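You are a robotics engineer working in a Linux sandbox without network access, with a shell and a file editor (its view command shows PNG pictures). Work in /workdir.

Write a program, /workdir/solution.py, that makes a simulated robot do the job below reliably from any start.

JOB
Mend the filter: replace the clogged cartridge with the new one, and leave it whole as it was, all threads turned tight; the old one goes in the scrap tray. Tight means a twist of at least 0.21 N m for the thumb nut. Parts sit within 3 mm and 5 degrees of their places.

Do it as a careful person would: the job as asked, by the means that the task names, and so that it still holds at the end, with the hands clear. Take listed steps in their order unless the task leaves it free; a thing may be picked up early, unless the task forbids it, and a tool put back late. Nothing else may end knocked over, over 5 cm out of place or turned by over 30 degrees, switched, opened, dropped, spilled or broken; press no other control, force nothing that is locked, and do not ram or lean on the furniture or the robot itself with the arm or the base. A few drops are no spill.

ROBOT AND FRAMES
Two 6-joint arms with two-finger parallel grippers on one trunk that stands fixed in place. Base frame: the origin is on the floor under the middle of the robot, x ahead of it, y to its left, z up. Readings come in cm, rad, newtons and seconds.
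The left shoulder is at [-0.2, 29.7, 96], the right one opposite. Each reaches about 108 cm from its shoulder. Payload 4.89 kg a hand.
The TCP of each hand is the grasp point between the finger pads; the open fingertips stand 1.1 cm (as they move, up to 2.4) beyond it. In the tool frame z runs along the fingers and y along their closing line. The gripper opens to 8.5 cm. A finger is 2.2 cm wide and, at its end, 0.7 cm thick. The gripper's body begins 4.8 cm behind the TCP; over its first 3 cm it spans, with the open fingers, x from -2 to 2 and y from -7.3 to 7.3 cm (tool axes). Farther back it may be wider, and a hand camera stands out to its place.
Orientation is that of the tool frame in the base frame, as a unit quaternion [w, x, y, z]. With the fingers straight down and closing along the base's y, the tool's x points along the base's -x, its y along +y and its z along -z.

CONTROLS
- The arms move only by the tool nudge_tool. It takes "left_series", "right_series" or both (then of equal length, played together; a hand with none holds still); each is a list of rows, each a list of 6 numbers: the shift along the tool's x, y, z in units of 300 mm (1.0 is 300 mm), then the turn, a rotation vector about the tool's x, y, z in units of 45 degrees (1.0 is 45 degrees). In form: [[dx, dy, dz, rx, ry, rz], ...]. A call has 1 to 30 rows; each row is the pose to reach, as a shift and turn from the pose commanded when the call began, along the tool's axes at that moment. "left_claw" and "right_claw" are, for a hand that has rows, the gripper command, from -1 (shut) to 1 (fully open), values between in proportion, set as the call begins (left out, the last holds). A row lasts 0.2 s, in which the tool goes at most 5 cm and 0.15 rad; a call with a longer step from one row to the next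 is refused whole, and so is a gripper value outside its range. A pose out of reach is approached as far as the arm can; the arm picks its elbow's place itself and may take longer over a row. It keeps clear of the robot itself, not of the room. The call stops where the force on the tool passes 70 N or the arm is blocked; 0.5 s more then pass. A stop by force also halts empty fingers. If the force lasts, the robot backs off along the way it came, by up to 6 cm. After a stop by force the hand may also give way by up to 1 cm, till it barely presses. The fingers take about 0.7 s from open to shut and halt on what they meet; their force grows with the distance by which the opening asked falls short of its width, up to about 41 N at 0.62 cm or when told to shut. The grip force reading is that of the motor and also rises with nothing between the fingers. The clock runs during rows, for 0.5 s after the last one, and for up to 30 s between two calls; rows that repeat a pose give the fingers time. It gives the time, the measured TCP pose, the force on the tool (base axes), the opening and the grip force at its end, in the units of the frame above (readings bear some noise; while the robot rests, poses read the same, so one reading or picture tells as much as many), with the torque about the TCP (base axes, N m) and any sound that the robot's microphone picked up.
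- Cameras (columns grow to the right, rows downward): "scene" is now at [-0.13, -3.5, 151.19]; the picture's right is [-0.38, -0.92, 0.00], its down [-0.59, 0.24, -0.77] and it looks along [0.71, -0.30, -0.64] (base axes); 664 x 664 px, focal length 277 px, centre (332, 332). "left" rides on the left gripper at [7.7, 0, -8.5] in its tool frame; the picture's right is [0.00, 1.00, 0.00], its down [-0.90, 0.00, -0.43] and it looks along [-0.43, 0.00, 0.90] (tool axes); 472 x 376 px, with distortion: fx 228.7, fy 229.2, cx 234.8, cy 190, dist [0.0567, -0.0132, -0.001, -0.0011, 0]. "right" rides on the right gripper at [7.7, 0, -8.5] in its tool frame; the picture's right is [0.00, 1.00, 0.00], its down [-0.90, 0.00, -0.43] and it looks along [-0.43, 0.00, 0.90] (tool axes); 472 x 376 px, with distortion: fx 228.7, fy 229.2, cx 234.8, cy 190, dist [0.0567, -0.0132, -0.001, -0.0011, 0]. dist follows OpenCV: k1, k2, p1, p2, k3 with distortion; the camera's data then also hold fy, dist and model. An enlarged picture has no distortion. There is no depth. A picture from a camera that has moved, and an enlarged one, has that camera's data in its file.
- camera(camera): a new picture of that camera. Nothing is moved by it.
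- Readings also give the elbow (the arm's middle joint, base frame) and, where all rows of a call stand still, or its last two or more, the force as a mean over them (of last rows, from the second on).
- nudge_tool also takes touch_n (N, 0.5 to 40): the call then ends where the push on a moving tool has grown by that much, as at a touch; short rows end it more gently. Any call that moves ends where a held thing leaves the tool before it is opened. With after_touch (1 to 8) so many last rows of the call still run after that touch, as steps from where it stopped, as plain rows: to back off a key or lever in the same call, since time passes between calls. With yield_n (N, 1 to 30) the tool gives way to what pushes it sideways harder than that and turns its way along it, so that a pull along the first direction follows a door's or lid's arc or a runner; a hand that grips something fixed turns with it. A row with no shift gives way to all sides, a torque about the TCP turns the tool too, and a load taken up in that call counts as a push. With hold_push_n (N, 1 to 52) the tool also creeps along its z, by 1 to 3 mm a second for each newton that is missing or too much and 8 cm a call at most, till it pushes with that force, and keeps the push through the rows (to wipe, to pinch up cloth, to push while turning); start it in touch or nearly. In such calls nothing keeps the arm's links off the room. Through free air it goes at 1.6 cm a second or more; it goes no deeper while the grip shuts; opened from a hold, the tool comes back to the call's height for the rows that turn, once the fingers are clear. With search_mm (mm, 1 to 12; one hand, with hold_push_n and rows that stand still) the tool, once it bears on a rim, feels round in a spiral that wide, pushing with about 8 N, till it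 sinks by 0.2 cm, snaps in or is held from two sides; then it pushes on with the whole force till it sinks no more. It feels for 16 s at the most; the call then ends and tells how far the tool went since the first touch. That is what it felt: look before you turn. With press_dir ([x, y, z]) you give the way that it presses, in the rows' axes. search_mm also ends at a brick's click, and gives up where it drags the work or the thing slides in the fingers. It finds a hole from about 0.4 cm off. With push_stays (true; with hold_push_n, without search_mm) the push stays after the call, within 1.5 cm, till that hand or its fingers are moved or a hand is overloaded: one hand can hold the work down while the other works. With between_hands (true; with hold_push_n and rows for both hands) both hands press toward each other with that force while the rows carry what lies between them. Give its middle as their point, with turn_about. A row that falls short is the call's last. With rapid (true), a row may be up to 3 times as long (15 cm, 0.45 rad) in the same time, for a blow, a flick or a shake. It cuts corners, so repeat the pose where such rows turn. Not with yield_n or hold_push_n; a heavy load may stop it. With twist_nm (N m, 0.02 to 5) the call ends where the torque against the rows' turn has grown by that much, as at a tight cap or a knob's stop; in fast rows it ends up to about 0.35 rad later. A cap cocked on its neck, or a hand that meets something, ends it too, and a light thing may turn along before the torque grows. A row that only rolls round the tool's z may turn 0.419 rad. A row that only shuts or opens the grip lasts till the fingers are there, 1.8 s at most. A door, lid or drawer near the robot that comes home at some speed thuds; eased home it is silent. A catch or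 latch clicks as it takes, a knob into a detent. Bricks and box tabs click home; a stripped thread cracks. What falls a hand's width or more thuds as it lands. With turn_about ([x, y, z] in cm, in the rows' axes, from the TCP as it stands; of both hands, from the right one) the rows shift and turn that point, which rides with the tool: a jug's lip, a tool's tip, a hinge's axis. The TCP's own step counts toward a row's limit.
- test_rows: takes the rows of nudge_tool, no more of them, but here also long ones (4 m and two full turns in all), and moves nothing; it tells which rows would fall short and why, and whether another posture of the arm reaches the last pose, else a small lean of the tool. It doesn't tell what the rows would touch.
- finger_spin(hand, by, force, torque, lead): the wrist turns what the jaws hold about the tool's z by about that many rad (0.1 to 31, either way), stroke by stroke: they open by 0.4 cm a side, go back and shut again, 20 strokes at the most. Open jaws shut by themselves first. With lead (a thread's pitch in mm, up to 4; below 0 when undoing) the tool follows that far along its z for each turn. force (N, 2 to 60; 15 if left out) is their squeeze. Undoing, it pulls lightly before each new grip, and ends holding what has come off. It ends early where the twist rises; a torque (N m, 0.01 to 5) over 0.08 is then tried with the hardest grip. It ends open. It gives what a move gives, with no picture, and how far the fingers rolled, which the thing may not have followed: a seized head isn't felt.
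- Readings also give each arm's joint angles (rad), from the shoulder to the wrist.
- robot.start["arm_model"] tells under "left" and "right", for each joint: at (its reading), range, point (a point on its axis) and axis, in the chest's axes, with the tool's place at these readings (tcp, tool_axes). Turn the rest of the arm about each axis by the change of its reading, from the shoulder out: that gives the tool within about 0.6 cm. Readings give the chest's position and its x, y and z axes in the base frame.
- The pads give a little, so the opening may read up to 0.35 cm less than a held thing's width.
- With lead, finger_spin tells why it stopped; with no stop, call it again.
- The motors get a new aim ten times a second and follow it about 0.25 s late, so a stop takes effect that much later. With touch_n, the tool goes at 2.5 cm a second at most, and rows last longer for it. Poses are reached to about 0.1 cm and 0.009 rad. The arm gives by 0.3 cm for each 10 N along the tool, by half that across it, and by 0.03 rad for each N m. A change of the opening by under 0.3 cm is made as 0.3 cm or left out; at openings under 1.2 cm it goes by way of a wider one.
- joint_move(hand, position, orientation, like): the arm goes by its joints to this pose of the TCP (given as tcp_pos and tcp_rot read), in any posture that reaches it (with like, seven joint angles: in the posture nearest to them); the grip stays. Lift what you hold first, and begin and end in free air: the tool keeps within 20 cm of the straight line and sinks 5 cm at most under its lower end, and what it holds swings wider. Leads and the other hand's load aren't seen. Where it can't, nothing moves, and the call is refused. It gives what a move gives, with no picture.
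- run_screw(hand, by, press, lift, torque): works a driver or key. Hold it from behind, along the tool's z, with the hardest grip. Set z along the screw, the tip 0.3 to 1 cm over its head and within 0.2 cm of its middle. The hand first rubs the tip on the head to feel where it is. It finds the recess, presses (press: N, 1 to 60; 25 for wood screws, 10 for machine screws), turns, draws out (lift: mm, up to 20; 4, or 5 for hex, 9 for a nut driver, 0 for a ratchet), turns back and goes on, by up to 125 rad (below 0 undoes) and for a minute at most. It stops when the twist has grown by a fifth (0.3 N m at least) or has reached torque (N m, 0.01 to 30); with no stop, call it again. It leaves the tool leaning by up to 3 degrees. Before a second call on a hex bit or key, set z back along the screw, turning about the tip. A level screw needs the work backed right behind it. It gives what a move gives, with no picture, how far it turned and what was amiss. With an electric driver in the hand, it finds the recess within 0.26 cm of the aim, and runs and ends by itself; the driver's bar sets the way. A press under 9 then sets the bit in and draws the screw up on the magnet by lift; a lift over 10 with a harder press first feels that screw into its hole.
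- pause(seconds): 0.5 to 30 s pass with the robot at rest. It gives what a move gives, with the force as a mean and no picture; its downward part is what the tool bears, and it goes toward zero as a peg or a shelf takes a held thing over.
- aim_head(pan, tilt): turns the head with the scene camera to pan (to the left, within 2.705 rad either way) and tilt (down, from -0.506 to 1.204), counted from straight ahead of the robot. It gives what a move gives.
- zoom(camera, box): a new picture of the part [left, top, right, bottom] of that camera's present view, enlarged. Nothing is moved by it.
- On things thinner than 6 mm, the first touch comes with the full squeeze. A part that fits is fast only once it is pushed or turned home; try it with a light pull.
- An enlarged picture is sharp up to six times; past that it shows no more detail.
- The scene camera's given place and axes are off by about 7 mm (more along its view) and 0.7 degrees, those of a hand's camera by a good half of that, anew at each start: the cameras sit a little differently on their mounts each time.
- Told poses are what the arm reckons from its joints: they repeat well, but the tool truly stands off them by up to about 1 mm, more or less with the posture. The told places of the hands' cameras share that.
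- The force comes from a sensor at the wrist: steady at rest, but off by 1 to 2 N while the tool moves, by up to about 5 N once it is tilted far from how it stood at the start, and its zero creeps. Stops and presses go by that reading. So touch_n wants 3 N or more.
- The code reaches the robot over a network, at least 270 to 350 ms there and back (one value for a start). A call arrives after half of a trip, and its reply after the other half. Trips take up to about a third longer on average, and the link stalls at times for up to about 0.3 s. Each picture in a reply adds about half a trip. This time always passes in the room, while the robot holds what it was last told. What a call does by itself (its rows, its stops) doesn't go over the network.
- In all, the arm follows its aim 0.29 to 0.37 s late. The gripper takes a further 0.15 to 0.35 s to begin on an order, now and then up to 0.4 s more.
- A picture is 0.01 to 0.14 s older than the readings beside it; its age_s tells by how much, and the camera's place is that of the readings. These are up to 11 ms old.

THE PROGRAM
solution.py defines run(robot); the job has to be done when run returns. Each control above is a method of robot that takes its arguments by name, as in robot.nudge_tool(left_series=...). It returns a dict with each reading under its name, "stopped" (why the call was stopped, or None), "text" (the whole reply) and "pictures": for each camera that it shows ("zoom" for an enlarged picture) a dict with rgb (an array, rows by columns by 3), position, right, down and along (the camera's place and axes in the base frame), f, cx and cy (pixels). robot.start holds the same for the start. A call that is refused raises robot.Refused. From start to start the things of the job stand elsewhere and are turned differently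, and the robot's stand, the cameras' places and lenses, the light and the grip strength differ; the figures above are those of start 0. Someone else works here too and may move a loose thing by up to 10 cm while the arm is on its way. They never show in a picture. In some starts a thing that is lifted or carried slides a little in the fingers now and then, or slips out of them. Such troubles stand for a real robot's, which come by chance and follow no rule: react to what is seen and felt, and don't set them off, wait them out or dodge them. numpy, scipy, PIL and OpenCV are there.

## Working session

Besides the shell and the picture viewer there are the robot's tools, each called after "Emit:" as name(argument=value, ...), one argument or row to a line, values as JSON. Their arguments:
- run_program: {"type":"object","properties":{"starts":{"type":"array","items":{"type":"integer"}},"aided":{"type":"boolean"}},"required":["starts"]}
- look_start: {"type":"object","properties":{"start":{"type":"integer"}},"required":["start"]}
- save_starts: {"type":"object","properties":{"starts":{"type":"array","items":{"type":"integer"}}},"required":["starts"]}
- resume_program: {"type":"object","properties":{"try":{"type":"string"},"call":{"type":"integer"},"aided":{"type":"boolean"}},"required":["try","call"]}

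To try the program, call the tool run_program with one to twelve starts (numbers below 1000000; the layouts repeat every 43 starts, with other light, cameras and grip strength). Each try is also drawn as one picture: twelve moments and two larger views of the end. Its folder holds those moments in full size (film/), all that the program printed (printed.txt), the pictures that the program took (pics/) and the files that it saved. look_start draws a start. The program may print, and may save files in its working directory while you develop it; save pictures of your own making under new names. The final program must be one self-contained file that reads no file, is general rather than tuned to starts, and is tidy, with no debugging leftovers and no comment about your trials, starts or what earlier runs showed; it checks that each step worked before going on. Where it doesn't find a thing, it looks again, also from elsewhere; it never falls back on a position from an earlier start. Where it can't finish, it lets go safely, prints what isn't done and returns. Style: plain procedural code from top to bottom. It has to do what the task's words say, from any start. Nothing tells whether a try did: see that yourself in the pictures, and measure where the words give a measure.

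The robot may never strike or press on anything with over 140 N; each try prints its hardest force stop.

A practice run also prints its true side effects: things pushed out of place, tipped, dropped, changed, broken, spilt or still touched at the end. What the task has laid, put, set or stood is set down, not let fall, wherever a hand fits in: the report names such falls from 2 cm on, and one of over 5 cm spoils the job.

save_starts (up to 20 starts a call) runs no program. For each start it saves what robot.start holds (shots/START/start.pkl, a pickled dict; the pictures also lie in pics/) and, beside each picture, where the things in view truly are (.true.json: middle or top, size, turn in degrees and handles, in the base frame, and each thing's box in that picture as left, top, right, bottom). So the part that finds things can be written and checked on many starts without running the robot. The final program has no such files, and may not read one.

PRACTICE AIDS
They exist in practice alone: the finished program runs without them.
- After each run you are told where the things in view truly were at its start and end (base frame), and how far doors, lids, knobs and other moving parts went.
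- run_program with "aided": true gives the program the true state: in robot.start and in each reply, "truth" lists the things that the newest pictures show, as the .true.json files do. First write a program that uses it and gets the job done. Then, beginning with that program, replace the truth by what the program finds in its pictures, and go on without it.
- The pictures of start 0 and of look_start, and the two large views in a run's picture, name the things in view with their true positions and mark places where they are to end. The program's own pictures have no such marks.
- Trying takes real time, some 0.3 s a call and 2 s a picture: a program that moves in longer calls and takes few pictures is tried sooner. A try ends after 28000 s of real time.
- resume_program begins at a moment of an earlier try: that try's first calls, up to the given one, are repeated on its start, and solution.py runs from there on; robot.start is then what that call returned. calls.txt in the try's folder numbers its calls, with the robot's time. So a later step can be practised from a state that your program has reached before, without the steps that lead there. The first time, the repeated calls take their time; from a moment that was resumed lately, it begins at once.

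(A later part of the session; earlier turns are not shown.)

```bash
            shift(np.clip(0.015 * force_now() * [1, 1, 0], -0.1, 0.1))
        position, axes = tool_pose()
        height = (position + axes @ S.held.top)[2] - S.bench
        touched = shift((seat - 0.5 - height) * UP, 0.12, touch=touch)
        position, axes = tool_pose()
        error = (position + axes @ S.held.top)[2] - S.bench - seat
        if error < 0.3:
            break
    if error > 0.3 or not touched:
        shift((entry + 2 - seat - error) * UP, 0.5, touch=15)
        raise Trouble(f'the {name} stopped {error:.1f} cm over its seat')
    let_go()
    S.stack.append(name)
    S.nut_rise = THREAD_LENGTH
    shift(max(3, S.bench + ROD_TOP + 3.5 - position[2]) * UP)


def mount(name):
    """Puts the part on the rod and checks by eye that it sits there."""
    if S.held is None:
        locate(name)
        if name not in S.stack:
            stand_ready(name)
            take(name, straight_hand(name), S.poses[name])
    if S.held is not None:
        lower_onto_rod()
    S.poses.pop(name, None)
    view = look_at_filter(name)
    fit_filter(view, 0.8)
    error = seat_error(view, name)
    if error is None or error > 0.25 + THREAD_LENGTH * (name == 'thumb nut'):
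        S.stack.remove(name)
        raise Trouble(f'the {name} is not seated')


def final_twist():
    """Turns the nut on in small steps. Returns the highest twist that it bore at rest."""
    set_opening(4.0)
    roll_hand(-1.0 - S.reply['right_joint angles'][6])
    zeros = [S.reply['right_wrist_torque'][2]]
    for _ in range(2):
        roll_hand(0)
        zeros.append(S.reply['right_wrist_torque'][2])
    close_on('thumb nut', 3.2)
    twists = [0.0, 0.0]
    for _ in range(36):
        roll_hand(0.05 if twists[-1] < 0.32 else 0)
        twists.append(S.reply['right_wrist_torque'][2] - np.mean(zeros))
        if min(twists[-2:]) > 0.3:
            break
    return np.minimum(twists[1:], twists[:-1]).max()


def tighten():
    """Runs the nut down stroke by stroke, turns it tight and checks by eye that it is down."""
    name, stroke, twist = 'thumb nut', 5.6, 0.0
    mount(name)
    reach_for_nut(-stroke / 2)
    for _ in range(14):
        close_on(name, 3.2)
        sink = min(LEAD * stroke / (2 * np.pi), S.nut_rise)
        stopped = roll_hand(stroke, sink, twist_nm=0.12)
        S.nut_rise -= sink
        if stopped:
            twist = final_twist()
        set_opening(4.0)
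        if twist > 0.25:
            break
        roll_hand(-stroke / 2 - S.reply['right_joint angles'][6])
    set_opening(6.0)
    shift(4 * UP)
    error = seat_error(look_at_filter(name), name)
    if error is None:
        S.stack.remove(name)
        raise Trouble('the nut is not on the rod')
    S.nut_rise = max(error, 0)
    if twist < 0.25 or error > 0.25:
        raise Trouble(f'the nut stands {error:.1f} cm high at a twist of {twist:.2f} N m')
    print(f'The thumb nut is tight at {twist:.2f} N m.')


def back_off():
    """Takes the hand up and clear after a trouble, open unless it carries a part."""
    if S.held is None:
        set_opening(min(opening_now() + 1.5, 8.5))
    position, axes = tool_pose()
    rise = ROD_TOP + 4 + (0 if S.held is None else PARTS[S.held.name].height) + S.bench - position[2]
    if rise > 0 and S.leaflet is not None:
        move(within_reach(position + min(rise, 14) * UP, axes), axes, 0.5, touch=15)


def persist(step, *arguments):
    """Does a step, and starts it again after a trouble."""
    for tries_left in range(7, -1, -1):
        try:
            if tries_left < 7:
                back_off()
            return step(*arguments)
        except Trouble as trouble:
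            if not tries_left:
                raise
            print(f'Trouble: {trouble}; trying again.')


def clear_hands():
    """Raises both hands, and takes the left one aside."""
    for hand in ('left', 'right'):
        position, axes = tool_pose(hand)
        move(np.append(position[:2], max(position[2], S.bench + 40)), axes, hand=hand)
    move(np.array([48, 42, S.bench + 44]), DOWN, hand='left')


def withdraw():
    """Sets down what is still in the fingers and takes the hand away from the work."""
    if S.held is not None:
        persist(transfer, S.held.name, free_spots(S.held.name))
    if S.leaflet is not None:
        back_off()
        travel(within_reach(np.array([S.front - 4, S.foot[1] - 15, S.bench + 36]), DOWN), DOWN, 8.5)


def run(robot):
    S.robot, S.reply = robot, robot.start
    picture, (position, axes) = robot.start['pictures']['right'], tool_pose()
    S.camera = Record(eye=(np.array(picture['position']) - position) @ axes, f=picture['f'], size=picture['rgb'].shape[1::-1],
                      axes=np.array([picture['right'], picture['down'], picture['along']]) @ axes,
                      middle=np.array([picture['cx'], picture['cy']]))
    S.shoulder = np.array(robot.start['chest position']) + robot.start['arm_model']['right']['point'][0]
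    S.mount, S.bench, S.base_yaw, S.nut_rise = np.zeros(6), 74.0, 0.0, 0.0
    S.foot = S.front = S.leaflet = S.tray = S.board = S.held = None
    S.stack, S.poses = ['old cartridge', 'seal ring', 'bowl', 'thumb nut'], {}
    steps = [('clear the view', clear_hands),
             ('survey the bench', survey),
             ('stand the new cartridge ready', find_new_cartridge),
             ('take off the thumb nut', remove_nut),
             ('take off the bowl', stand_ready, 'bowl'),
             ('take off the seal ring', stand_ready, 'seal ring'),
             ('put the old cartridge in the tray', scrap_old_cartridge),
             ('fit the new cartridge', mount, 'new cartridge'),
             ('fit the seal ring', mount, 'seal ring'),
             ('fit the bowl', mount, 'bowl'),
             ('fit and tighten the thumb nut', tighten)]
    for number, (_, step, *arguments) in enumerate(steps):
        try:
            persist(step, *arguments)
        except Trouble as trouble:
            print(f'Giving up: {trouble}. Not done: ' + '; '.join(left[0] for left in steps[number:]) + '.')
            break
    else:
        print('The filter is mended.')
    try:
        withdraw()
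    except Trouble as trouble:
        print(f'The hand could not withdraw: {trouble}.')
EOF
cat > dev.py <<'EOF'


# ---- dev logging
import pickle, time, functools
np.set_printoptions(precision=2, suppress=True, linewidth=200)
DEV = Record(depth=0, views=[], truth={}, n=0)
TRUE = {'thumb nut': 'thumb nut', 'bowl': 'filter bowl', 'seal ring': 'seal ring', 'old cartridge': 'clogged cartridge', 'new cartridge': 'new cartridge'}
def _short(a):
    if isinstance(a, np.ndarray): return np.array2string(a) if a.size <= 6 else 'arr'
    if isinstance(a, float): return '%.2f' % a
    if isinstance(a, (tuple, list)): return '(' + ','.join(_short(x) for x in a[:4]) + ')'
    if isinstance(a, Record): return '{' + ' '.join(k + '=' + _short(v) for k, v in vars(a).items()) + '}' if not hasattr(a, 'tones') else 'view%d' % a.n
    return str(a)[:60]
def _log(*a): print('%6.1f' % S.reply['clock'], ' ' * DEV.depth, *a, flush=True)
def _trace(name, before=True):
    f = globals()[name]
    def g(*a, **k):
        t = time.process_time()
        if before: _log('>', name, *[_short(x) for x in a])
        DEV.depth += before
        try: r = f(*a, **k)
        finally: DEV.depth -= before
        if not before or r is not None: _log('=', name, *([_short(x) for x in a if isinstance(x, str)] if not before else []), _short(r), '%.1fs' % (time.process_time() - t))
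        return r
    globals()[name] = g
for _n in 'survey calibrate refind_filter look_closely search find_tray take lift_off_rod set_down transfer stand_ready unscrew lower_onto_rod mount final_twist tighten back_off withdraw'.split(): _trace(_n)
for _n in 'fit_mount seat_error plan_transfer fit_part fit_box colour_share'.split(): _trace(_n, False)
_fit_rims = fit_rims
def fit_rims(views, shape, top, axis, *a, **k):
    r = _fit_rims(views, shape, top, axis, *a, **k)
    DEV.share = r[2]
    for v in views: DEV.views[v.n]['fits'].append((vars(shape), r[0], r[1], r[2]))
    return r
_make_view = make_view
def make_view(p):
    v = _make_view(p); v.n = len(DEV.views)
    DEV.views.append(dict(pic={k: x for k, x in p.items() if k != 'rgb'}, png=cv2.imencode('.png', p['rgb'])[1], fits=[], clock=S.reply['clock'], tool=tool_pose(), opening=opening_now(),
        state={k: (dict(x) if k == 'poses' else list(x) if k == 'stack' else Record(**vars(x)) if k == 'held' and x else x) for k, x in vars(S).items() if k not in ('robot', 'reply', 'first_views')}, truth=dict(DEV.last)))
    return v
def _true(name):
    t = DEV.last.get(name)
    return 'true %s tilt %s' % (t['centre'], t['tilt']) if t else ''
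_check_hold = check_hold
def check_hold():
    a, b = S.held.top.copy(), S.held.axis.copy()
    try: _check_hold()
    finally:
        p, R = tool_pose()
        _log('hold view%d' % (len(DEV.views) - 1), S.held.name, S.held.top, 'd', S.held.top - a, 'tilt', np.degrees(S.held.axis[:2]), 'd%.1f' % np.degrees(angle_between(b, S.held.axis)), 'share %.2f w %.2f' % (DEV.share, opening_now()), p + R @ (S.held.top - S.held.axis * PARTS[S.held.name].height / 2), _true(TRUE[S.held.name]))
_fit_filter = fit_filter
def fit_filter(view, reach):
    a = S.foot; r = _fit_filter(view, reach)
    _log('filter view%d' % view.n, r, S.foot, 'd', (S.foot - a)[:2], 'share %.2f' % DEV.share, _true('filter base')); return r
_send = send
def send(rows, hand='right', opening=None, **k):
    try: return _send(rows, hand, opening, **k)
    finally:
        r = S.reply
        if r['stopped'] or k or 'sound' in r['text'] or 'thud' in r['text'] or DEV.verbose:
            extra = [l[:90] for l in r['text'].split('\n') if not l.startswith(('left_', 'right_', 'chest', 'head', 'clock'))]
            _log('send', len(rows), k, tool_pose()[0], 'F', force_now(), 'Tz', r['right_wrist_torque'][2], 'w', opening_now(), extra or '')
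DEV.verbose = False
class _Robot:
    def __init__(self, r): self.r = r
    def __getattr__(self, n):
        f = getattr(self.r, n)
        if n != 'zoom': return f
        def g(**k):
            r = f(**k); DEV.last = {t['name']: t for t in r.get('truth', []) if 'centre' in t}; return r
        return g
_run = run
def run(robot):
    DEV.last = {}
    try: _run(_Robot(robot))
    finally:
        _log('state', {k: _short(getattr(S, k)) for k in ('bench', 'front', 'leaflet', 'tray', 'board', 'base_yaw', 'mount')}, 'cpu %.0f' % time.process_time())
        pickle.dump(DEV.views, open('views.pkl', 'wb'))
EOF
cat > build.sh <<'EOF'
cd /workdir; cat src/*.py > solution.py; if [ "$1" = dev ]; then cat dev.py >> solution.py; fi; python -m py_compile solution.py && wc -l solution.py
EOF
sh build.sh dev; python - <<'EOF'
import pickle,numpy as np
L=[];R=[]
for s in range(43):
    st=pickle.load(open(f'shots/{s}/start.pkl','rb')); L.append(st['left_tcp_pos']+st['left_tcp_rot']); R.append(st['right_tcp_pos']+st['right_tcp_rot'])
print(np.min(L,0),np.max(L,0),np.min(R,0),np.max(R,0),sep='\n'); print([k for k in st])
EOF
```

```text
1466 solution.py
[ 4.6440e+01 -1.5300e+00  1.0544e+02 -1.0000e-03 -1.0000e-03  1.0000e+00
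 -1.0000e-03]
[6.1000e+01 1.8080e+01 1.1588e+02 1.0000e-03 2.0000e-03 1.0000e+00
 1.0000e-03]
[ 4.5390e+01 -5.5710e+01  1.0553e+02  0.0000e+00 -1.0000e-03  1.0000e+00
 -3.0000e-03]
[ 6.6790e+01 -2.6690e+01  1.1617e+02  1.0000e-03  2.0000e-03  1.0000e+00
  1.0000e-03]
['stopped', 'text', 'clock', 'left_tcp_pos', 'left_tcp_rot', 'left_force', 'left_wrist_torque', 'left_grip_width', 'left_finger_force', 'left_joint angles', 'left_elbow', 'right_tcp_pos', 'right_tcp_rot', 'right_force', 'right_wrist_torque', 'right_grip_width', 'right_finger_force', 'right_joint angles', 'right_elbow', 'chest position', 'chest axes', 'head pan, tilt', 'pictures', 'arm_model']
```

```bash
cd /workdir && wc -l src/*.py dev.py && cat src/a_head.py src/c_edges.py src/d_cal.py
```

```text
  111 src/a_head.py
  158 src/c_edges.py
   26 src/d_cal.py
  210 src/e_colour.py
  213 src/f_room.py
  112 src/g_move.py
  184 src/h_find.py
  375 src/i_task.py
   77 dev.py
 1466 total
"""Replaces the clogged cartridge of the coolant filter. Lengths are in cm, angles in rad."""
from types import SimpleNamespace as Record

import cv2
import numpy as np
from scipy.optimize import least_squares
from scipy.spatial.transform import Rotation

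UP = np.array([0.0, 0.0, 1.0])
DOWN = np.diag([-1.0, 1.0, -1.0])

# Every part is round. Its pose is the middle of its top face and its axis. Solids are (radius, lower z,
# upper z) and rims are (radius, z), with z counted from the top face. seat is the height of that face over
# the bench when the part is in the filter. A hold is (depth under the top face, width there): the first
# is for a hand that comes along the axis, the others are for a slanted hand.
CARTRIDGE = dict(height=6.6, seat=10.6, two_sided=True, holds=[(0.95, 4.8), (1.5, 4.8)],
                 solids=[(2.25, -6.6, 0), (2.4, -0.48, -0.06), (2.4, -6.54, -6.12)],
                 rims=[(2.35, 0), (2.4, -0.06), (2.4, -0.48), (1.11, 0),
                       (2.35, -6.6), (2.4, -6.54), (2.4, -6.12), (1.11, -6.6)])
PARTS = {
    'thumb nut': Record(colour='brass', height=1.8, seat=15.9, two_sided=False, holds=[(0.6, 3.2), (0.1, 3.2), (1.6, 3.2)],
                        solids=[(1.53, -1.2, 0), (1.6, -1.2, -0.07), (0.85, -1.8, -1.2)],
                        rims=[(1.54, 0), (1.6, -0.07), (0.52, 0), (1.6, -1.2), (0.85, -1.8)]),
    'bowl': Record(colour='blue', height=10.1, seat=14.1, two_sided=False, holds=[(0.4, 3.2), (3.4, 6.4), (8.0, 6.4)],
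                   solids=[(1.53, -1.5, 0), (1.6, -1.5, -0.07), (3.13, -2.0, -1.45), (3.2, -10.1, -1.52)],
                   rims=[(1.53, 0), (1.6, -0.07), (0.53, 0), (3.14, -1.45), (3.2, -1.52), (3.2, -1.85), (3.2, -10.1)]),
    'seal ring': Record(colour='red', height=1.4, seat=12.0, two_sided=True, holds=[(0.35, 3.8), (-0.15, 3.8)],
                        solids=[(1.83, -1.4, 0), (1.9, -1.33, -0.07)],
                        rims=[(1.83, 0), (1.9, -0.07), (0.53, 0), (1.9, -1.33), (1.83, -1.4), (0.53, -1.4)]),
    'old cartridge': Record(colour='dark', **CARTRIDGE),
    'new cartridge': Record(colour='white', **CARTRIDGE),
}
# The bare base, with z counted from the bench.
BASE = Record(solids=[(4.08, 0, 4.0), (0.4, 4.0, 15.15)], rims=[(4.08, 4.8), (3.39, 4.8), (0.27, 15.3)])
ROD_TOP = 15.3
LEAD = 0.125
THREAD_LENGTH = 0.7
PLATE_SIZE = np.array([13.0, 10.0, 1.1])
TRAY_SIZE = np.array([13.0, 11.0, 3.5])
BOARD_SIZE = np.array([10.0, 10.0, 1.2])
LEAFLET_SIZE = np.array([19.3, 42.0, 26.5])

S = Record()


class Trouble(Exception):
    """A step could not be done."""


# ---------------------------------------------------------------- geometry

def unit(v):
    return v / np.linalg.norm(v)


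def turn(vector):
    return Rotation.from_rotvec(vector).as_matrix()


def angle_between(a, b):
    return np.arctan2(np.linalg.norm(np.cross(a, b)), a @ b)


def swing(a, b):
    """The shortest rotation that takes the direction a to the direction b."""
    normal = np.cross(a, b)
    if np.linalg.norm(normal) < 1e-9:
        return np.eye(3) if a @ b > 0 else turn(np.pi * unit(np.cross(a, [0.6, 0.8, 0.1])))
    return turn(unit(normal) * angle_between(a, b))


def heading(angle):
    return np.array([np.cos(angle), np.sin(angle), 0.0])


def flat_distance(a, b):
    return np.linalg.norm((a - b)[..., :2], axis=-1)


def circle(radius, z, count):
    angles = np.arange(count) * 2 * np.pi / count
    return np.stack([radius * np.cos(angles), radius * np.sin(angles), np.full(count, z)], 1)


def outline(shape):
    """Points whose convex hull is the shape."""
    return np.vstack([circle(r, z, 24) for r, low, high in shape.solids for z in (low, high)])


def placed(points, top, axis):
    return points @ swing(UP, axis).T + top


def box_corners(size, x, y, yaw):
    corners = np.array([[i, j, k] for i in (-0.5, 0.5) for j in (-0.5, 0.5) for k in (0, 1)]) * size
    return corners @ turn(yaw * UP).T + [x, y, S.bench]


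def filter_shape(stack):
    """The base with these parts on it, as one shape with z counted from the bench."""
    solids, rims = list(BASE.solids), list(BASE.rims)
    for name in stack:
        part = PARTS[name]
        solids += [(r, low + part.seat, high + part.seat) for r, low, high in part.solids]
        rims += [(r, z + part.seat) for r, z in part.rims]
    return Record(solids=solids, rims=rims)


DIRECTIONS = circle(1, 0, 24)[:, :2]


# ---------------------------------------------------------------- pictures

def make_view(picture):
    """A picture with its camera, and its colours as the logarithms of red/green, blue/green and green."""
    light = np.log(cv2.GaussianBlur(picture['rgb'].astype(np.float32), (0, 0), 0.8) + 8)
    tones = np.dstack([light[..., 0] - light[..., 1], light[..., 2] - light[..., 1], light[..., 1]])
    view = Record(tones=tones, f=picture['f'], middle=np.array([picture['cx'], picture['cy']]) - 0.5,
                  told_eye=np.array(picture['position'], float),
                  told_axes=np.array([picture['right'], picture['down'], picture['along']], float),
                  blind=np.zeros(tones.shape[:2], np.uint8))
    correct_view(view, S.mount)
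    return view


def correct_view(view, mount):
    view.eye = view.told_eye + mount[:3] @ view.told_axes
    view.axes = turn(mount[3:]) @ view.told_axes


def project(view, points):
    seen = (points - view.eye) @ view.axes.T
    return view.f * seen[..., :2] / np.maximum(seen[..., 2:], 0.5) + view.middle


def back_project(view, pixels, z):
    rays = np.concatenate([(pixels - view.middle) / view.f, np.ones(pixels.shape[:-1] + (1,))], -1) @ view.axes
    return view.eye + rays * ((z - view.eye[2]) / np.minimum(rays[..., 2:], -0.05))


def sample(image, pixels, outside=0.0):
    flat = pixels.reshape(-1, pixels.shape[-2], 2).astype(np.float32)
    values = cv2.remap(image, flat, None, cv2.INTER_LINEAR, borderValue=[outside] * 4)
    return values.reshape(pixels.shape[:-1] + image.shape[2:])


def paint(mask, view, points):
    """Fills the picture of the convex hull of the points."""
    pixels = np.clip(project(view, points), -5000, 5000).round().astype(np.int32)
    cv2.fillConvexPoly(mask, cv2.convexHull(pixels), 1)


def is_clear(view, pixels):
    return sample(view.blind, pixels, 1) == 0


# ---------------------------------------------------------------- fitting round things to edges

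def visible_rims(view, shape, top, axis):
    """Points on the rims that this view shows, with their tangents, in the base frame."""
    points = np.vstack([circle(r, z, int(20 + 16 * r)) for r, z in shape.rims])
    frame = swing(UP, axis)
    rays = (view.eye - top) @ frame - points
    rise = np.where(np.abs(rays[:, 2]) < 1e-6, 1e-6, rays[:, 2])
    nearest = -np.sum(points[:, :2] * rays[:, :2], 1) / np.sum(rays[:, :2] ** 2, 1)
    hidden = np.zeros(len(points), bool)
    for radius, low, high in shape.solids:
        ends = (np.array([[low + 0.01], [high - 0.01]]) - points[:, 2]) / rise
        enter, leave = np.maximum(ends.min(0), 0), ends.max(0)
        closest = points[:, :2] + np.clip(nearest, enter, leave)[:, None] * rays[:, :2]
        hidden |= (enter < leave) & (np.linalg.norm(closest, axis=1) < radius - 0.01)
    tangents = np.cross(UP, points)
    tangents /= np.linalg.norm(tangents, axis=1, keepdims=True)
    points, tangents = points @ frame.T + top, tangents @ frame.T
    keep = ~hidden & is_clear(view, project(view, points))
    return points[keep], tangents[keep]


def image_normals(view, points, tangents):
    pixels = project(view, points)
    along = project(view, points + 0.01 * tangents) - pixels
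    along /= np.linalg.norm(along, axis=-1, keepdims=True) + 1e-9
    return pixels, along[..., ::-1] * [-1, 1]


def edge_strength(change):
    """How surely a change of tones from one pixel to the next is an edge, from 0 to 1."""
    power = np.sum(change ** 2, -1)
    return power / (power + 0.03 ** 2)


def nearest_edges(view, pixels, normals, reach):
    """The offset along each normal to the best edge within about that many pixels, and its strength."""
    span = int(2.5 * reach) + 3
    offsets = np.arange(-span, span + 1.0)
    lines = pixels[:, None] + offsets[:, None] * normals[:, None]
    sideways = (normals[:, ::-1] * [1, -1])[:, None]
    profile = np.mean([sample(view.tones, lines + k * sideways) for k in (-3, -1.5, 0, 1.5, 3)], 0)
    change = (profile[:, 2:] - profile[:, :-2]) / 2
    size = np.linalg.norm(change, axis=2)
    before, here, after = size[:, :-2], size[:, 1:-1], size[:, 2:]
    peaks = (here >= before) & (here > after) & is_clear(view, lines[:, 2:-2])
    places = offsets[2:-2] + 0.5 * (after - before) / np.maximum(2 * here - before - after, 1e-9)
    strength = edge_strength(change[:, 1:-1]) * peaks
    best = np.argmax(strength * np.exp(-0.5 * np.minimum((places / reach) ** 2, 50)), 1)
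    rows = np.arange(len(pixels))
    return np.where(peaks[rows, best], places[rows, best], 0), strength[rows, best]


def fit_rims(views, shape, top, axis, slack, reach=0.15, frame=np.eye(3)):
    """Moves the shape until its rims lie on edges of the pictures.

    slack tells how far the first guess may be off: three shifts and three turns, in the frame's axes.
    Returns the pose and the share of the visible rims that then lies on an edge.
    """
    moved, share = np.zeros(6), 0.0
    both = np.kron(np.eye(2), frame)
    stiffness = both @ np.diag(1 / np.asarray(slack, float) ** 2) @ both.T
    for width in np.geomspace(reach, 0.025, 9):
        normal, pull, matches = stiffness.copy(), -stiffness @ moved, []
        for view in views:
            points, tangents = visible_rims(view, shape, top, axis)
            if len(points) < 12:
                continue
            pixels, normals = image_normals(view, points, tangents)
            scale = view.f / np.median((points - view.eye) @ view.axes[2])
            pixel_reach = max(width * scale, 0.8)
            offsets, strength = nearest_edges(view, pixels, normals, pixel_reach)
            slopes = np.stack([np.sum((project(view, points + 0.01 * e) - pixels) * normals, 1) / 0.01
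                               for e in np.eye(3)], 1)
            slopes = np.hstack([slopes, np.cross(points - top, slopes)])
            trust = strength * np.exp(-0.5 * (offsets / (1.5 * pixel_reach)) ** 2)
            weights = trust / (0.1 * scale) ** 2
            normal += slopes.T @ (slopes * weights[:, None])
            pull += slopes.T @ (weights * offsets)
            matches.append(trust)
        if not matches:
            return top, axis, 0.0
        step = np.linalg.solve(normal, pull)
        moved += step
        top, axis = top + step[:3], turn(step[3:]) @ axis
        share = np.concatenate(matches).mean()
    return top, axis, share


def best_shift(views, shape, top, axis, shifts):
    """Of these shifts of the shape, the one that lays its rims on the most edges."""
    totals = np.zeros(len(shifts))
    for view in views:
        points, tangents = visible_rims(view, shape, top, axis)
        if len(points) < 12:
            continue
        points, tangents = points[::2], tangents[::2]
        normals = image_normals(view, points, tangents)[1]
        blur = max(1.0, 0.06 * view.f / np.linalg.norm(points.mean(0) - view.eye))
        smooth = cv2.GaussianBlur(view.tones, (0, 0), blur)
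        pixels = project(view, points + shifts[:, None])
        change = (sample(smooth, pixels + normals) - sample(smooth, pixels - normals)) * blur / 4
        totals += np.sum(edge_strength(change) * is_clear(view, pixels + 2 * normals)
                         * is_clear(view, pixels - 2 * normals), 1)
    return shifts[np.argmax(totals)]


def grid(first, second, reach, step):
    """Shifts along two directions."""
    values = np.arange(-reach, reach + step / 2, step)
    return (values[:, None, None] * first + values[:, None] * second).reshape(-1, 3)


def fit_mount(views, shape, foot):
    """Finds how the camera sits on its mount, and where the filter stands, from views all round it."""
    marks = [foot + best_shift([v], shape, foot, UP, grid(*np.eye(3)[:2], 1.6, 0.08)) for v in views]
    mount, lift = S.mount, 15 * UP
    for reach in (0.2, 0.08):
        fits = [fit_rims([v], shape, mark, UP, [1, 1, 1, 0.004, 0.004, 0.004], reach) for v, mark in zip(views, marks)]
        if min(share for _, _, share in fits) < 0.45:
            return None
        sights = [v.axes @ (top + 15 * axis - v.eye) for v, (top, axis, _) in zip(views, fits)]

        def misfit(x):
            errors = [x[:3] / 0.5, x[3:6] / 0.008]
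            for view, sight in zip(views, sights):
                correct_view(view, x[:6])
                gap = view.axes @ (np.append(x[6:], foot[2]) + lift - view.eye) - sight
                errors.append((gap - 0.6 * unit(sight) * (gap @ unit(sight))) / 0.03)
            return np.concatenate(errors)

        result = least_squares(misfit, np.append(mount, foot[:2]))
        if np.abs(misfit(result.x)[6:]).max() > 5:
            return None
        mount, foot = result.x[:6], np.append(result.x[6:], foot[2])
        marks = [foot] * len(views)
    return mount, foot
```

```bash
cd /workdir && cat src/e_colour.py src/f_room.py
```

```text
# ---------------------------------------------------------------- finding things by their colour

def leaflet_corners():
    x, y, yaw = S.leaflet
    depth, width, height = LEAFLET_SIZE
    corners = np.array([[u, v, z] for u, z in ((0, 0), (depth / 2, height), (depth, 0)) for v in (-width / 2, width / 2)])
    return corners @ turn(yaw * UP).T + [x, y, S.bench]


def fixtures(*names):
    """Convex point sets that cover these things, as far as they have been found."""
    sets = []
    if 'leaflet' in names and S.leaflet is not None:
        corners = leaflet_corners()
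        sets.append(np.vstack([corners + shift for shift in 0.3 * np.vstack([np.eye(3), -np.eye(3)])]))
    if 'tray' in names and S.tray is not None:
        sets.append(box_corners(TRAY_SIZE + [1, 1, 0.3], *S.tray))
    if 'board' in names and S.board is not None:
        sets.append(box_corners(BOARD_SIZE + [0.5, 0.5, 0], *S.board))
    if 'base' in names and S.foot is not None:
        sets.append(np.vstack([circle(7.5, 0, 16), circle(7, 3.5, 16), circle(4.2, 5, 16)]) + S.foot)
    if 'stack' in names and S.foot is not None:
        sets.append(outline(Record(solids=filter_shape(S.stack).solids[1:])) * [1.1, 1.1, 1] + S.foot)
    return sets


def covered(view, sets):
    mask = view.blind.copy()
    for points in sets:
        paint(mask, view, points)
    return mask


def off_bench(view):
    """The pixels that look past the part of the bench top that is worked on."""
    rows, columns = np.indices(view.blind.shape)
    x, y, _ = np.moveaxis(back_project(view, np.dstack([columns, rows]), S.bench), 2, 0)
    return ((x < S.front + 0.4) | (x > S.front + 39) | (np.abs(y - S.leaflet[1]) > 52)).astype(np.uint8)


def colour_mask(view, colour):
    """The pixels of a colour, judged against the bench in the same picture."""
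    plain = view.blind == 0
    if S.leaflet is not None:
        bare = (covered(view, fixtures('leaflet', 'tray', 'board', 'base', 'stack')) | off_bench(view)) == 0
        plain = bare if bare.mean() > 0.03 else plain
    red, blue, light = np.moveaxis(view.tones - np.median(view.tones[plain][::7], 0), 2, 0)
    warmth = red - blue
    if colour == 'brass':
        mask = (warmth > 0.55) & (blue < -0.3) & (red < 0.6)
    elif colour == 'red':
        mask = red > 0.7
    elif colour == 'blue':
        mask = (warmth < -0.3) & (blue > 0.18)
    elif colour == 'green':
        mask = (blue < -0.1) & (red < 0.02) & (red + blue < -0.17)
    elif colour == 'white':
        mask = (warmth + 0.2 * np.maximum(light, 0) > 0.13) & (warmth < 0.5) & (red > 0.04) & (light > -0.8)
    else:
        mask = (light < -0.45) & (warmth > 0.05) & (warmth < 0.55) & (red > 0.02) | (light < -1.2) & (np.abs(warmth) < 0.3)
    return mask & (view.blind == 0)


def blobs(view, mask, z):
    """The patches of a mask, the largest first, each with its pixels, its place at height z and its area."""
    scale = view.f / (view.eye[2] - S.bench - z)
    kernel = cv2.getStructuringElement(cv2.MORPH_ELLIPSE, (int(0.12 * scale) * 2 + 3,) * 2)
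    mask = cv2.morphologyEx(cv2.morphologyEx(mask.astype(np.uint8), cv2.MORPH_CLOSE, kernel), cv2.MORPH_OPEN, kernel)
    found = []
    for contour in cv2.findContours(mask, cv2.RETR_EXTERNAL, cv2.CHAIN_APPROX_NONE)[0]:
        pixels = contour[:, 0].astype(float)
        spots = back_project(view, pixels, S.bench + z)
        found.append(Record(pixels=pixels, place=(spots.min(0) + spots.max(0)) / 2,
                            area=cv2.contourArea(spots[:, :2].astype(np.float32))))
    return sorted(found, key=lambda blob: -blob.area)


def silhouette(view, pixels, cover):
    """How far a patch reaches in each direction, and in which of them its border is its own."""
    reaches = pixels @ DIRECTIONS.T
    ends = pixels[reaches.argmax(0)]
    own = sample(cv2.dilate(cover, np.ones((5, 5), np.uint8)), ends + 3 * DIRECTIONS, 1) == 0
    return Record(view=view, reach=reaches.max(0) + 0.5, own=own)


def silhouette_misfit(silhouettes, points):
    errors = []
    for seen in silhouettes:
        scale = seen.view.f / ((points.mean(0) - seen.view.eye) @ seen.view.axes[2])
        gap = ((project(seen.view, points) @ DIRECTIONS.T).max(0) - seen.reach) / scale
        errors.append(np.where(seen.own, gap, np.minimum(gap, 0)))
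    return np.concatenate(errors)


def fit_box(views, colour, size):
    """The x, y and yaw of the box of that colour and size on the bench, or None."""
    silhouettes, places = [], []
    for view in views:
        cover = covered(view, fixtures('leaflet', 'base', 'stack')) | off_bench(view)
        found = blobs(view, colour_mask(view, colour) & (cover == 0), size[2] / 2)
        if found and found[0].area > 0.35 * size[0] * size[1]:
            silhouettes.append(silhouette(view, found[0].pixels, cover))
            places.append(found[0].place[:2])
    if not places:
        return None
    fits = [least_squares(lambda x: silhouette_misfit(silhouettes, box_corners(size, *x)), [*np.mean(places, 0), yaw],
                          loss='cauchy', f_scale=0.4) for yaw in np.arange(0, np.pi, 0.5)]
    best = min(fits, key=lambda fit: fit.cost)
    return best.x if np.median(np.abs(best.fun)) < 0.6 else None


def part_patches(view, name):
    """Patches on the bench that may be this part, and the mask of what was left out."""
    part = PARTS[name]
    alike = {'brass': ['tray'], 'white': ['tray', 'stack'], 'dark': ['stack']}.get(part.colour, [])
    cover = covered(view, fixtures('leaflet', *alike)) | off_bench(view)
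    return blobs(view, colour_mask(view, part.colour) & (cover == 0), min(part.height, 5) / 2), cover


def fit_part(views, name, place):
    """The pose of the part near that place, however it stands or lies, or None."""
    part, silhouettes, places = PARTS[name], [], []
    for view in views:
        found, cover = part_patches(view, name)
        found = [blob for blob in found if blob.area > 0.6 and np.linalg.norm(blob.place - place) < 12]
        if not found or found[0].area < 3:
            return None
        pieces = found if name == 'bowl' else found[:1]
        silhouettes.append(silhouette(view, np.vstack([blob.pixels for blob in pieces]), cover))
        places.append(found[0].place)
    points, fits = outline(part) + part.height / 2 * UP, []
    starts = [UP] + [heading(a) for a in np.arange(0, np.pi, np.pi / 4)]
    for start in starts if part.two_sided else starts + [-axis for axis in starts]:
        frame = swing(UP, start)

        def misfit(x):
            body = points @ (frame @ turn([x[3], x[4], 0])).T + x[:3]
            return np.append(silhouette_misfit(silhouettes, body), 0.1 * (body[:, 2].min() - S.bench))

        fit = least_squares(misfit, [*np.mean(places, 0), 0, 0], loss='soft_l1', f_scale=0.08, x_scale=[1, 1, 1, 0.3, 0.3],
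                            max_nfev=30)
        fits.append((fit.cost, fit.x[:3], frame @ turn([fit.x[3], fit.x[4], 0]) @ UP))
    fits.sort(key=lambda fit: fit[0])
    poses = []
    for cost, middle, axis in fits[:4]:
        if cost < 2 * fits[0][0] + 0.1:
            axis = -axis if part.two_sided and axis[2] < 0 else axis
            poses.append(fit_rims(views, part, middle + axis * part.height / 2, axis, [0.3] * 3 + [0.1] * 3))
    top, axis, share = max(poses, key=lambda pose: pose[2])
    return (top, axis) if share > 0.4 else None


def find_filter_foot(views):
    """Where a brass nut stands on a blue bowl in two views at once, or None."""
    feet = np.array([80, -25, S.bench]) + grid(*np.eye(3)[:2], 36, 0.45)
    scores = []
    for view in views:
        brass, blue = (sample(colour_mask(view, colour).astype(np.float32), project(view, feet[:, None] + ring)).mean(1)
                       for colour, ring in (('brass', circle(1.1, 15.9, 8)), ('blue', circle(2.7, 12.6, 12))))
        scores.append(brass * blue)
    second = np.sort(scores, 0)[-2]
    best = feet[np.argmax(second + np.sum(scores, 0))]
    return best if second.max() > 0.2 else None


def bench_lines(views, xs, ys, yaw, gap):
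    """The change of tones across lines on the bench, for each x and along each line."""
    steps = np.full((len(views), len(xs), len(ys), 3), np.nan)
    for k, view in enumerate(views):
        points = np.array([0, S.foot[1], S.bench]) + xs[:, None, None] * heading(0) + ys[:, None] * heading(yaw + np.pi / 2)
        near, far = project(view, points - gap * heading(yaw)), project(view, points + gap * heading(yaw))
        cover = covered(view, fixtures('base', 'stack'))
        seen = (sample(cover, near, 1) == 0) & (sample(cover, far, 1) == 0)
        steps[k][seen] = (sample(view.tones, far) - sample(view.tones, near))[seen]
    return np.nansum(steps, 0) / np.maximum(np.sum(~np.isnan(steps), 0), 1)


def find_front_edge(views):
    """The x of the bench's front edge: the last long line before the filter."""
    xs = S.foot[0] + np.arange(-30, -4, 0.1)
    size = np.max([np.median(np.linalg.norm(bench_lines(views, xs, np.arange(-40, 40.0), yaw, 0.35), axis=2), 1)
                   for yaw in np.arange(-0.06, 0.061, 0.01)], 0)
    return xs[size > max(0.5 * size.max(), 0.06)].max() - 0.3 if size.max() > 0.06 else None


def find_leaflet(views):
    """The middle of the leaflet's foot line and its yaw: the first long step from bench to paper."""
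    xs, ys, yaws = S.foot[0] + np.arange(4, 26, 0.1), np.arange(-45, 45, 0.25), np.arange(-0.12, 0.121, 0.01)
    window, scores = int(LEAFLET_SIZE[1] / 0.25), []
    for yaw in yaws:
        red, blue, light = np.moveaxis(bench_lines(views, xs, ys, yaw, 0.3), 2, 0)
        step = np.clip(light / 0.2, -1, 1) / 2 + np.clip((red - blue) / 0.1, -1, 1) / 2
        scores.append(cv2.blur(step, (window, 1), borderType=cv2.BORDER_CONSTANT))
    scores = np.array(scores)
    if scores.max() < 0.4:
        return None
    first = np.argmax(scores.max((0, 2)) > 0.75 * scores.max())
    scores[:, first + 7:] = 0
    i, j, k = np.unravel_index(np.argmax(scores), scores.shape)
    middle = np.array([xs[j], S.foot[1], 0]) + ys[k] * heading(yaws[i] + np.pi / 2)
    return np.array([middle[0], middle[1], yaws[i]])


def find_base_yaw(views):
    """The direction of the line through the base's two brass fittings."""
    ring = S.foot + circle(5.5, 2.5, 120)
    brass = sum(sample(colour_mask(view, 'brass').astype(np.float32), project(view, ring)) for view in views)
    return np.angle(np.sum(brass * np.exp(2j * np.arange(120) * np.pi / 60))) / 2


# ---------------------------------------------------------------- reach and room

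def arm_points(position, axes):
    """The middle of the wrist, the first wrist joint, and the direction from that joint to the middle."""
    wrist = position - 24.2 * axes[:, 2]
    out = wrist - S.shoulder
    side = heading(np.arctan2(out[1], out[0]) - np.arcsin(min(1, 13.4 / np.hypot(out[0], out[1]))) + np.pi / 2)
    link = unit(np.cross(axes[:, 2], side))
    return wrist, wrist - 10 * link - 13.4 * side, link


def spare_reach(position, axes):
    return 81.7 - np.linalg.norm(arm_points(position, axes)[1] - S.shoulder)


def wrist_roll(position, axes):
    link = arm_points(position, axes)[2]
    return np.arctan2(np.cross(axes[:, 0], link) @ axes[:, 2], -link @ axes[:, 0])


def within_reach(position, axes):
    """The position, drawn toward the shoulder as far as the arm needs."""
    inward = unit((S.shoulder - position) * [1, 1, 0])
    return next((position + k * inward for k in range(40) if spare_reach(position + k * inward, axes) > 1), position)


def fingertip(opening):
    return np.interp(opening, [3.5, 4.8, 6.4, 8.5], [2.35, 2.14, 1.8, 1.1])


def finger_pieces(opening):
    """The corners of the two pads and of the links behind them, in the tool frame."""
    tip, half = fingertip(opening), opening / 2
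    pad = [(1.1, half, tip), (1.1, half + 0.7, tip), (1.1, half + 0.7, tip - 1.9), (1.1, half, tip - 3.8)]
    link = [(0.8, half + 0.7, tip - 1.5), (0.8, half + 1.5, tip - 2.2), (1.4, half + 2.4, tip - 4.5), (1.4, half + 0.3, tip - 4),
            (2, min(half + 3.6, 7.3), -5.5), (2, 1.0, -5.5)]
    return [np.array([[i * x, side * y, z] for x, y, z in piece for i in (-1, 1)]) for side in (-1, 1) for piece in (pad, link)]


BODY_BALLS = np.array([[0, y, -7, 2.1] for y in (-5, -2.5, 0, 2.5, 5)] + [[0, 0, z, 4.2] for z in (-11, -14, -17, -20)]
                      + [[0, 0, -24.2, 5.2], [9.1, 0, -8.8, 2.2], [6, 0, -10, 2.0], [-4.6, 0, -9.7, 3.0]])


def hand_balls(position, axes, opening):
    """Balls (x, y, z, radius) that cover the hand, the wrist and the end of the forearm."""
    corners = np.vstack(finger_pieces(opening))
    balls = np.vstack([np.column_stack([corners, np.zeros(len(corners))]), BODY_BALLS])
    balls[:, :3] = balls[:, :3] @ axes.T + position
    wrist, joint, link = arm_points(position, axes)
    inward = unit(S.shoulder - joint)
    return np.vstack([balls, [[*point, 5.5] for point in (wrist - 10 * link, joint, joint + 10 * inward)]])


def outside_by(*gaps):
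    """The signed distance to a body from the distances beyond each pair of its faces."""
    return np.linalg.norm(np.maximum(gaps, 0), axis=0) + np.minimum(np.max(gaps, 0), 0)


def box_gaps(points, size, x, y, yaw):
    local = (points - [x, y, S.bench]) @ turn(yaw * UP)
    return np.abs(local[:, 0]) - size[0] / 2, np.abs(local[:, 1]) - size[1] / 2, local[:, 2] - size[2]


def round_distances(points, solids, top, axis):
    along = (points - top) @ axis
    across = np.linalg.norm(points - top - along[:, None] * axis, axis=1)
    return [outside_by(across - r, np.maximum(low - along, along - high)) for r, low, high in solids]


def distances(points, skip):
    """How far points are from the flat things that parts rest on, and from all else but the part skipped."""
    x, _, z = points.T
    flats = [outside_by(S.front - x, z - S.bench), outside_by(*box_gaps(points, PLATE_SIZE, *S.foot[:2], S.base_yaw))]
    depth, across, height = ((points - [*S.leaflet[:2], S.bench]) @ turn(S.leaflet[2] * UP)).T
    lean = np.arctan2(LEAFLET_SIZE[0] / 2, LEAFLET_SIZE[2])
    others = [outside_by(height * np.sin(lean) - depth * np.cos(lean), np.abs(across) - LEAFLET_SIZE[1] / 2,
                         height - LEAFLET_SIZE[2]) - 0.3,
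              S.front + 40 - x, outside_by(S.front + 31 - x, S.bench + 33 - z),
              outside_by(*box_gaps(points, (13.6, 2.2, 3.5), *S.foot[:2], S.base_yaw))]
    stack = [name for name in S.stack if name != skip]
    others += round_distances(points, [(4.1, 0, 4.8)] + filter_shape(stack).solids[1:], S.foot, UP)
    if S.board is not None:
        flats.append(outside_by(*box_gaps(points, BOARD_SIZE, *S.board)))
        flats += round_distances(points, [(0.9, 0, 2.0)], np.append(S.board[:2], S.bench), UP)
    if S.tray is not None:
        long, short, high = box_gaps(points, TRAY_SIZE, *S.tray)
        others.append(outside_by(np.abs(outside_by(long, short) + 0.2) - 0.3, high))
    for name, pose in S.poses.items():
        if name != skip:
            others += round_distances(points, PARTS[name].solids, *pose)
    return np.min(flats, 0), np.min(others, 0)


def room(poses, opening, skip=None, load=None):
    """The least gap between the hand, in any of these poses, and the things round it."""
    balls = [hand_balls(position, axes, opening) for position, axes in poses]
    if load is not None:
        balls += [np.column_stack([load @ axes.T + position, np.zeros(len(load))]) for position, axes in poses]
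    balls = np.vstack(balls)
    flats, others = distances(balls[:, :3], skip)
    return min(np.min((flats - balls[:, 3]) * np.where(balls[:, 3] > 0, 1, 3)), np.min(others - balls[:, 3]))


def poses_between(start, end, step):
    """The straight way from one pose to another, rolling in the direction that the wrist's range allows."""
    (first, first_axes), (last, last_axes) = start, end
    tip = swing(first_axes[:, 2], last_axes[:, 2])
    rest = (tip @ first_axes).T @ last_axes
    roll = np.arctan2(rest[1, 0], rest[0, 0])
    roll += 2 * np.pi * round((wrist_roll(*end) - wrist_roll(*start) - roll) / (2 * np.pi))
    tip = Rotation.from_matrix(tip).as_rotvec()
    count = int(max(np.linalg.norm(last - first) / step, np.hypot(np.linalg.norm(tip), roll) / 0.13)) + 1
    return [(first + t * (last - first), turn(t * tip) @ first_axes @ turn(t * roll * UP))
            for t in np.arange(1, count + 1) / count]


# ---------------------------------------------------------------- planning grips

def nominal_grip(name, hold, slant):
    """How a part lies in the tool frame when the ends of the pads have it at that hold."""
    depth, width = hold
    axis = np.array([np.sin(slant), 0, -np.cos(slant)])
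    return Record(name=name, top=1.5 * UP + depth * axis, axis=axis, width=width)


def hand_pose(grip, top, axis, spin=0.0):
    """The hand's pose that puts the gripped part there. With no spin the jaws close level, along y if they can."""
    level = np.cross(axis, UP) if abs(axis[2]) < 0.9 else np.cross(axis, heading(0))
    frames = [np.column_stack([np.cross(unit(y), z), unit(y), z])
              for y, z in ((level, axis), (np.cross(grip.axis, np.cross([0, 1, 0], grip.axis)), grip.axis))]
    axes = turn(spin * axis) @ frames[0] @ frames[1].T
    return top - axes @ grip.top, axes


def best_hand(grip, top, axis):
    """The best way for the hand to hold the part there: its spin, its opening and a cost, or None."""
    best = None
    for spin in np.arange(-np.pi, np.pi, np.pi / 12):
        position, axes = hand_pose(grip, top, axis, spin)
        poses = [(position, axes), (position - 4 * axes[:, 2], axes)]
        roll, reach = abs(wrist_roll(position, axes)), min(spare_reach(position + k * UP, axes) for k in (-0.5, 4))
        sideways = abs(axes[:, 2] @ unit(np.cross(UP, position - S.shoulder)))
        if axes[2, 2] > -0.35 or roll > 2.9 or reach < 0.6 or sideways > 0.8:
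            continue
        ease = 0.2 * roll + 0.5 * angle_between(axes[:, 2], -UP) + 0.2 * max(0, 3 - reach)
        if best is not None and ease > best.cost:
            continue
        shut = room(poses[:1], grip.width, grip.name)
        for play in (2.2, 1.1) if shut > 0.25 else ():
            opening = min(grip.width + play, 8.5)
            gap = min(shut, room(poses, opening, grip.name))
            cost = ease + 0.5 * (2.2 - play) + 1.5 * max(0, 1.6 - gap)
            if gap > 0.25 and (best is None or cost < best.cost):
                best = Record(grip=grip, spin=spin, opening=opening, cost=cost)
    return best


def resting_pose(name, spot, upright):
    """The part standing on that spot, or lying there with its top toward the arm."""
    part = PARTS[name]
    axis = UP if upright else unit((S.shoulder - spot) * [1, 1, 0])
    return spot + axis * part.height / 2 + UP * (part.height / 2 if upright else part.solids[1][0] if part.height < 8 else 3.2), axis


def free_spots(name):
    """A few spots on the bench with room for the part, the best first."""
    xs, ys = np.meshgrid(np.arange(S.front + 4.5, S.front + 24), S.leaflet[1] + np.arange(-48, 49.0))
    spots = np.column_stack([xs.ravel(), ys.ravel(), np.full(xs.size, S.bench)])
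    gaps = [outside_by(*box_gaps(spots, size, *pose)[:2]) for size, pose in
            ((PLATE_SIZE, (*S.foot[:2], S.base_yaw)), (TRAY_SIZE, S.tray), (BOARD_SIZE, S.board)) if pose is not None]
    gap = np.min(gaps + [distances(spots + 2 * UP, name)[1] - 1.5], 0)
    reach = flat_distance(spots, S.shoulder)
    score = np.minimum(gap, 7.5) + 0.7 * np.minimum(spots[:, 0] - S.front, 10) - 0.08 * flat_distance(spots, S.foot)
    score[(gap < 4.5) | (reach > 84)] = -np.inf
    chosen = []
    while len(chosen) < 3 and np.isfinite(score.max()):
        chosen.append(spots[np.argmax(score)])
        score[flat_distance(spots, chosen[-1]) < 9] = -np.inf
    return chosen


def best_landing(grip, spots, upright):
    """The best of the spots to set the gripped part on, with the hand's way to do it, or None."""
    landings = []
    for rank, spot in enumerate(spots):
        top, axis = resting_pose(grip.name, spot, upright)
        hand = best_hand(grip, top, axis)
        if hand is not None:
            landings.append(Record(top=top, axis=axis, hand=hand, cost=hand.cost + 0.4 * rank))
    return min(landings, key=lambda landing: landing.cost, default=None)


def plan_transfer(name, spots, upright):
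    """The grip and the end of the part to take it by, so that it can be set down on one of the spots."""
    part, (top, axis) = PARTS[name], S.poses[name]
    ends = [(top, axis)] + [(top - part.height * axis, -axis)] * (part.two_sided and axis[2] < 0.7)
    slants = np.radians([20, 30, 40, 50, 60] if upright else [60, 75, 90, 105, 120, 135, 150])
    grips = [nominal_grip(name, part.holds[0], 0)]
    grips += [nominal_grip(name, hold, side * slant) for slant in slants for side in (1, -1) for hold in part.holds[1:]]
    best = None
    for grip in grips:
        for end in ends:
            hand = best_hand(grip, *end)
            if hand is None or best is not None and hand.cost > best.cost:
                continue
            landing = best_landing(grip, spots, upright)
            if landing is not None and (best is None or hand.cost + landing.cost < best.cost):
                best = Record(hand=hand, end=end, cost=hand.cost + landing.cost)
        if best is not None and grip is grips[0] and axis[2] > 0.9:
            break
    return best
```

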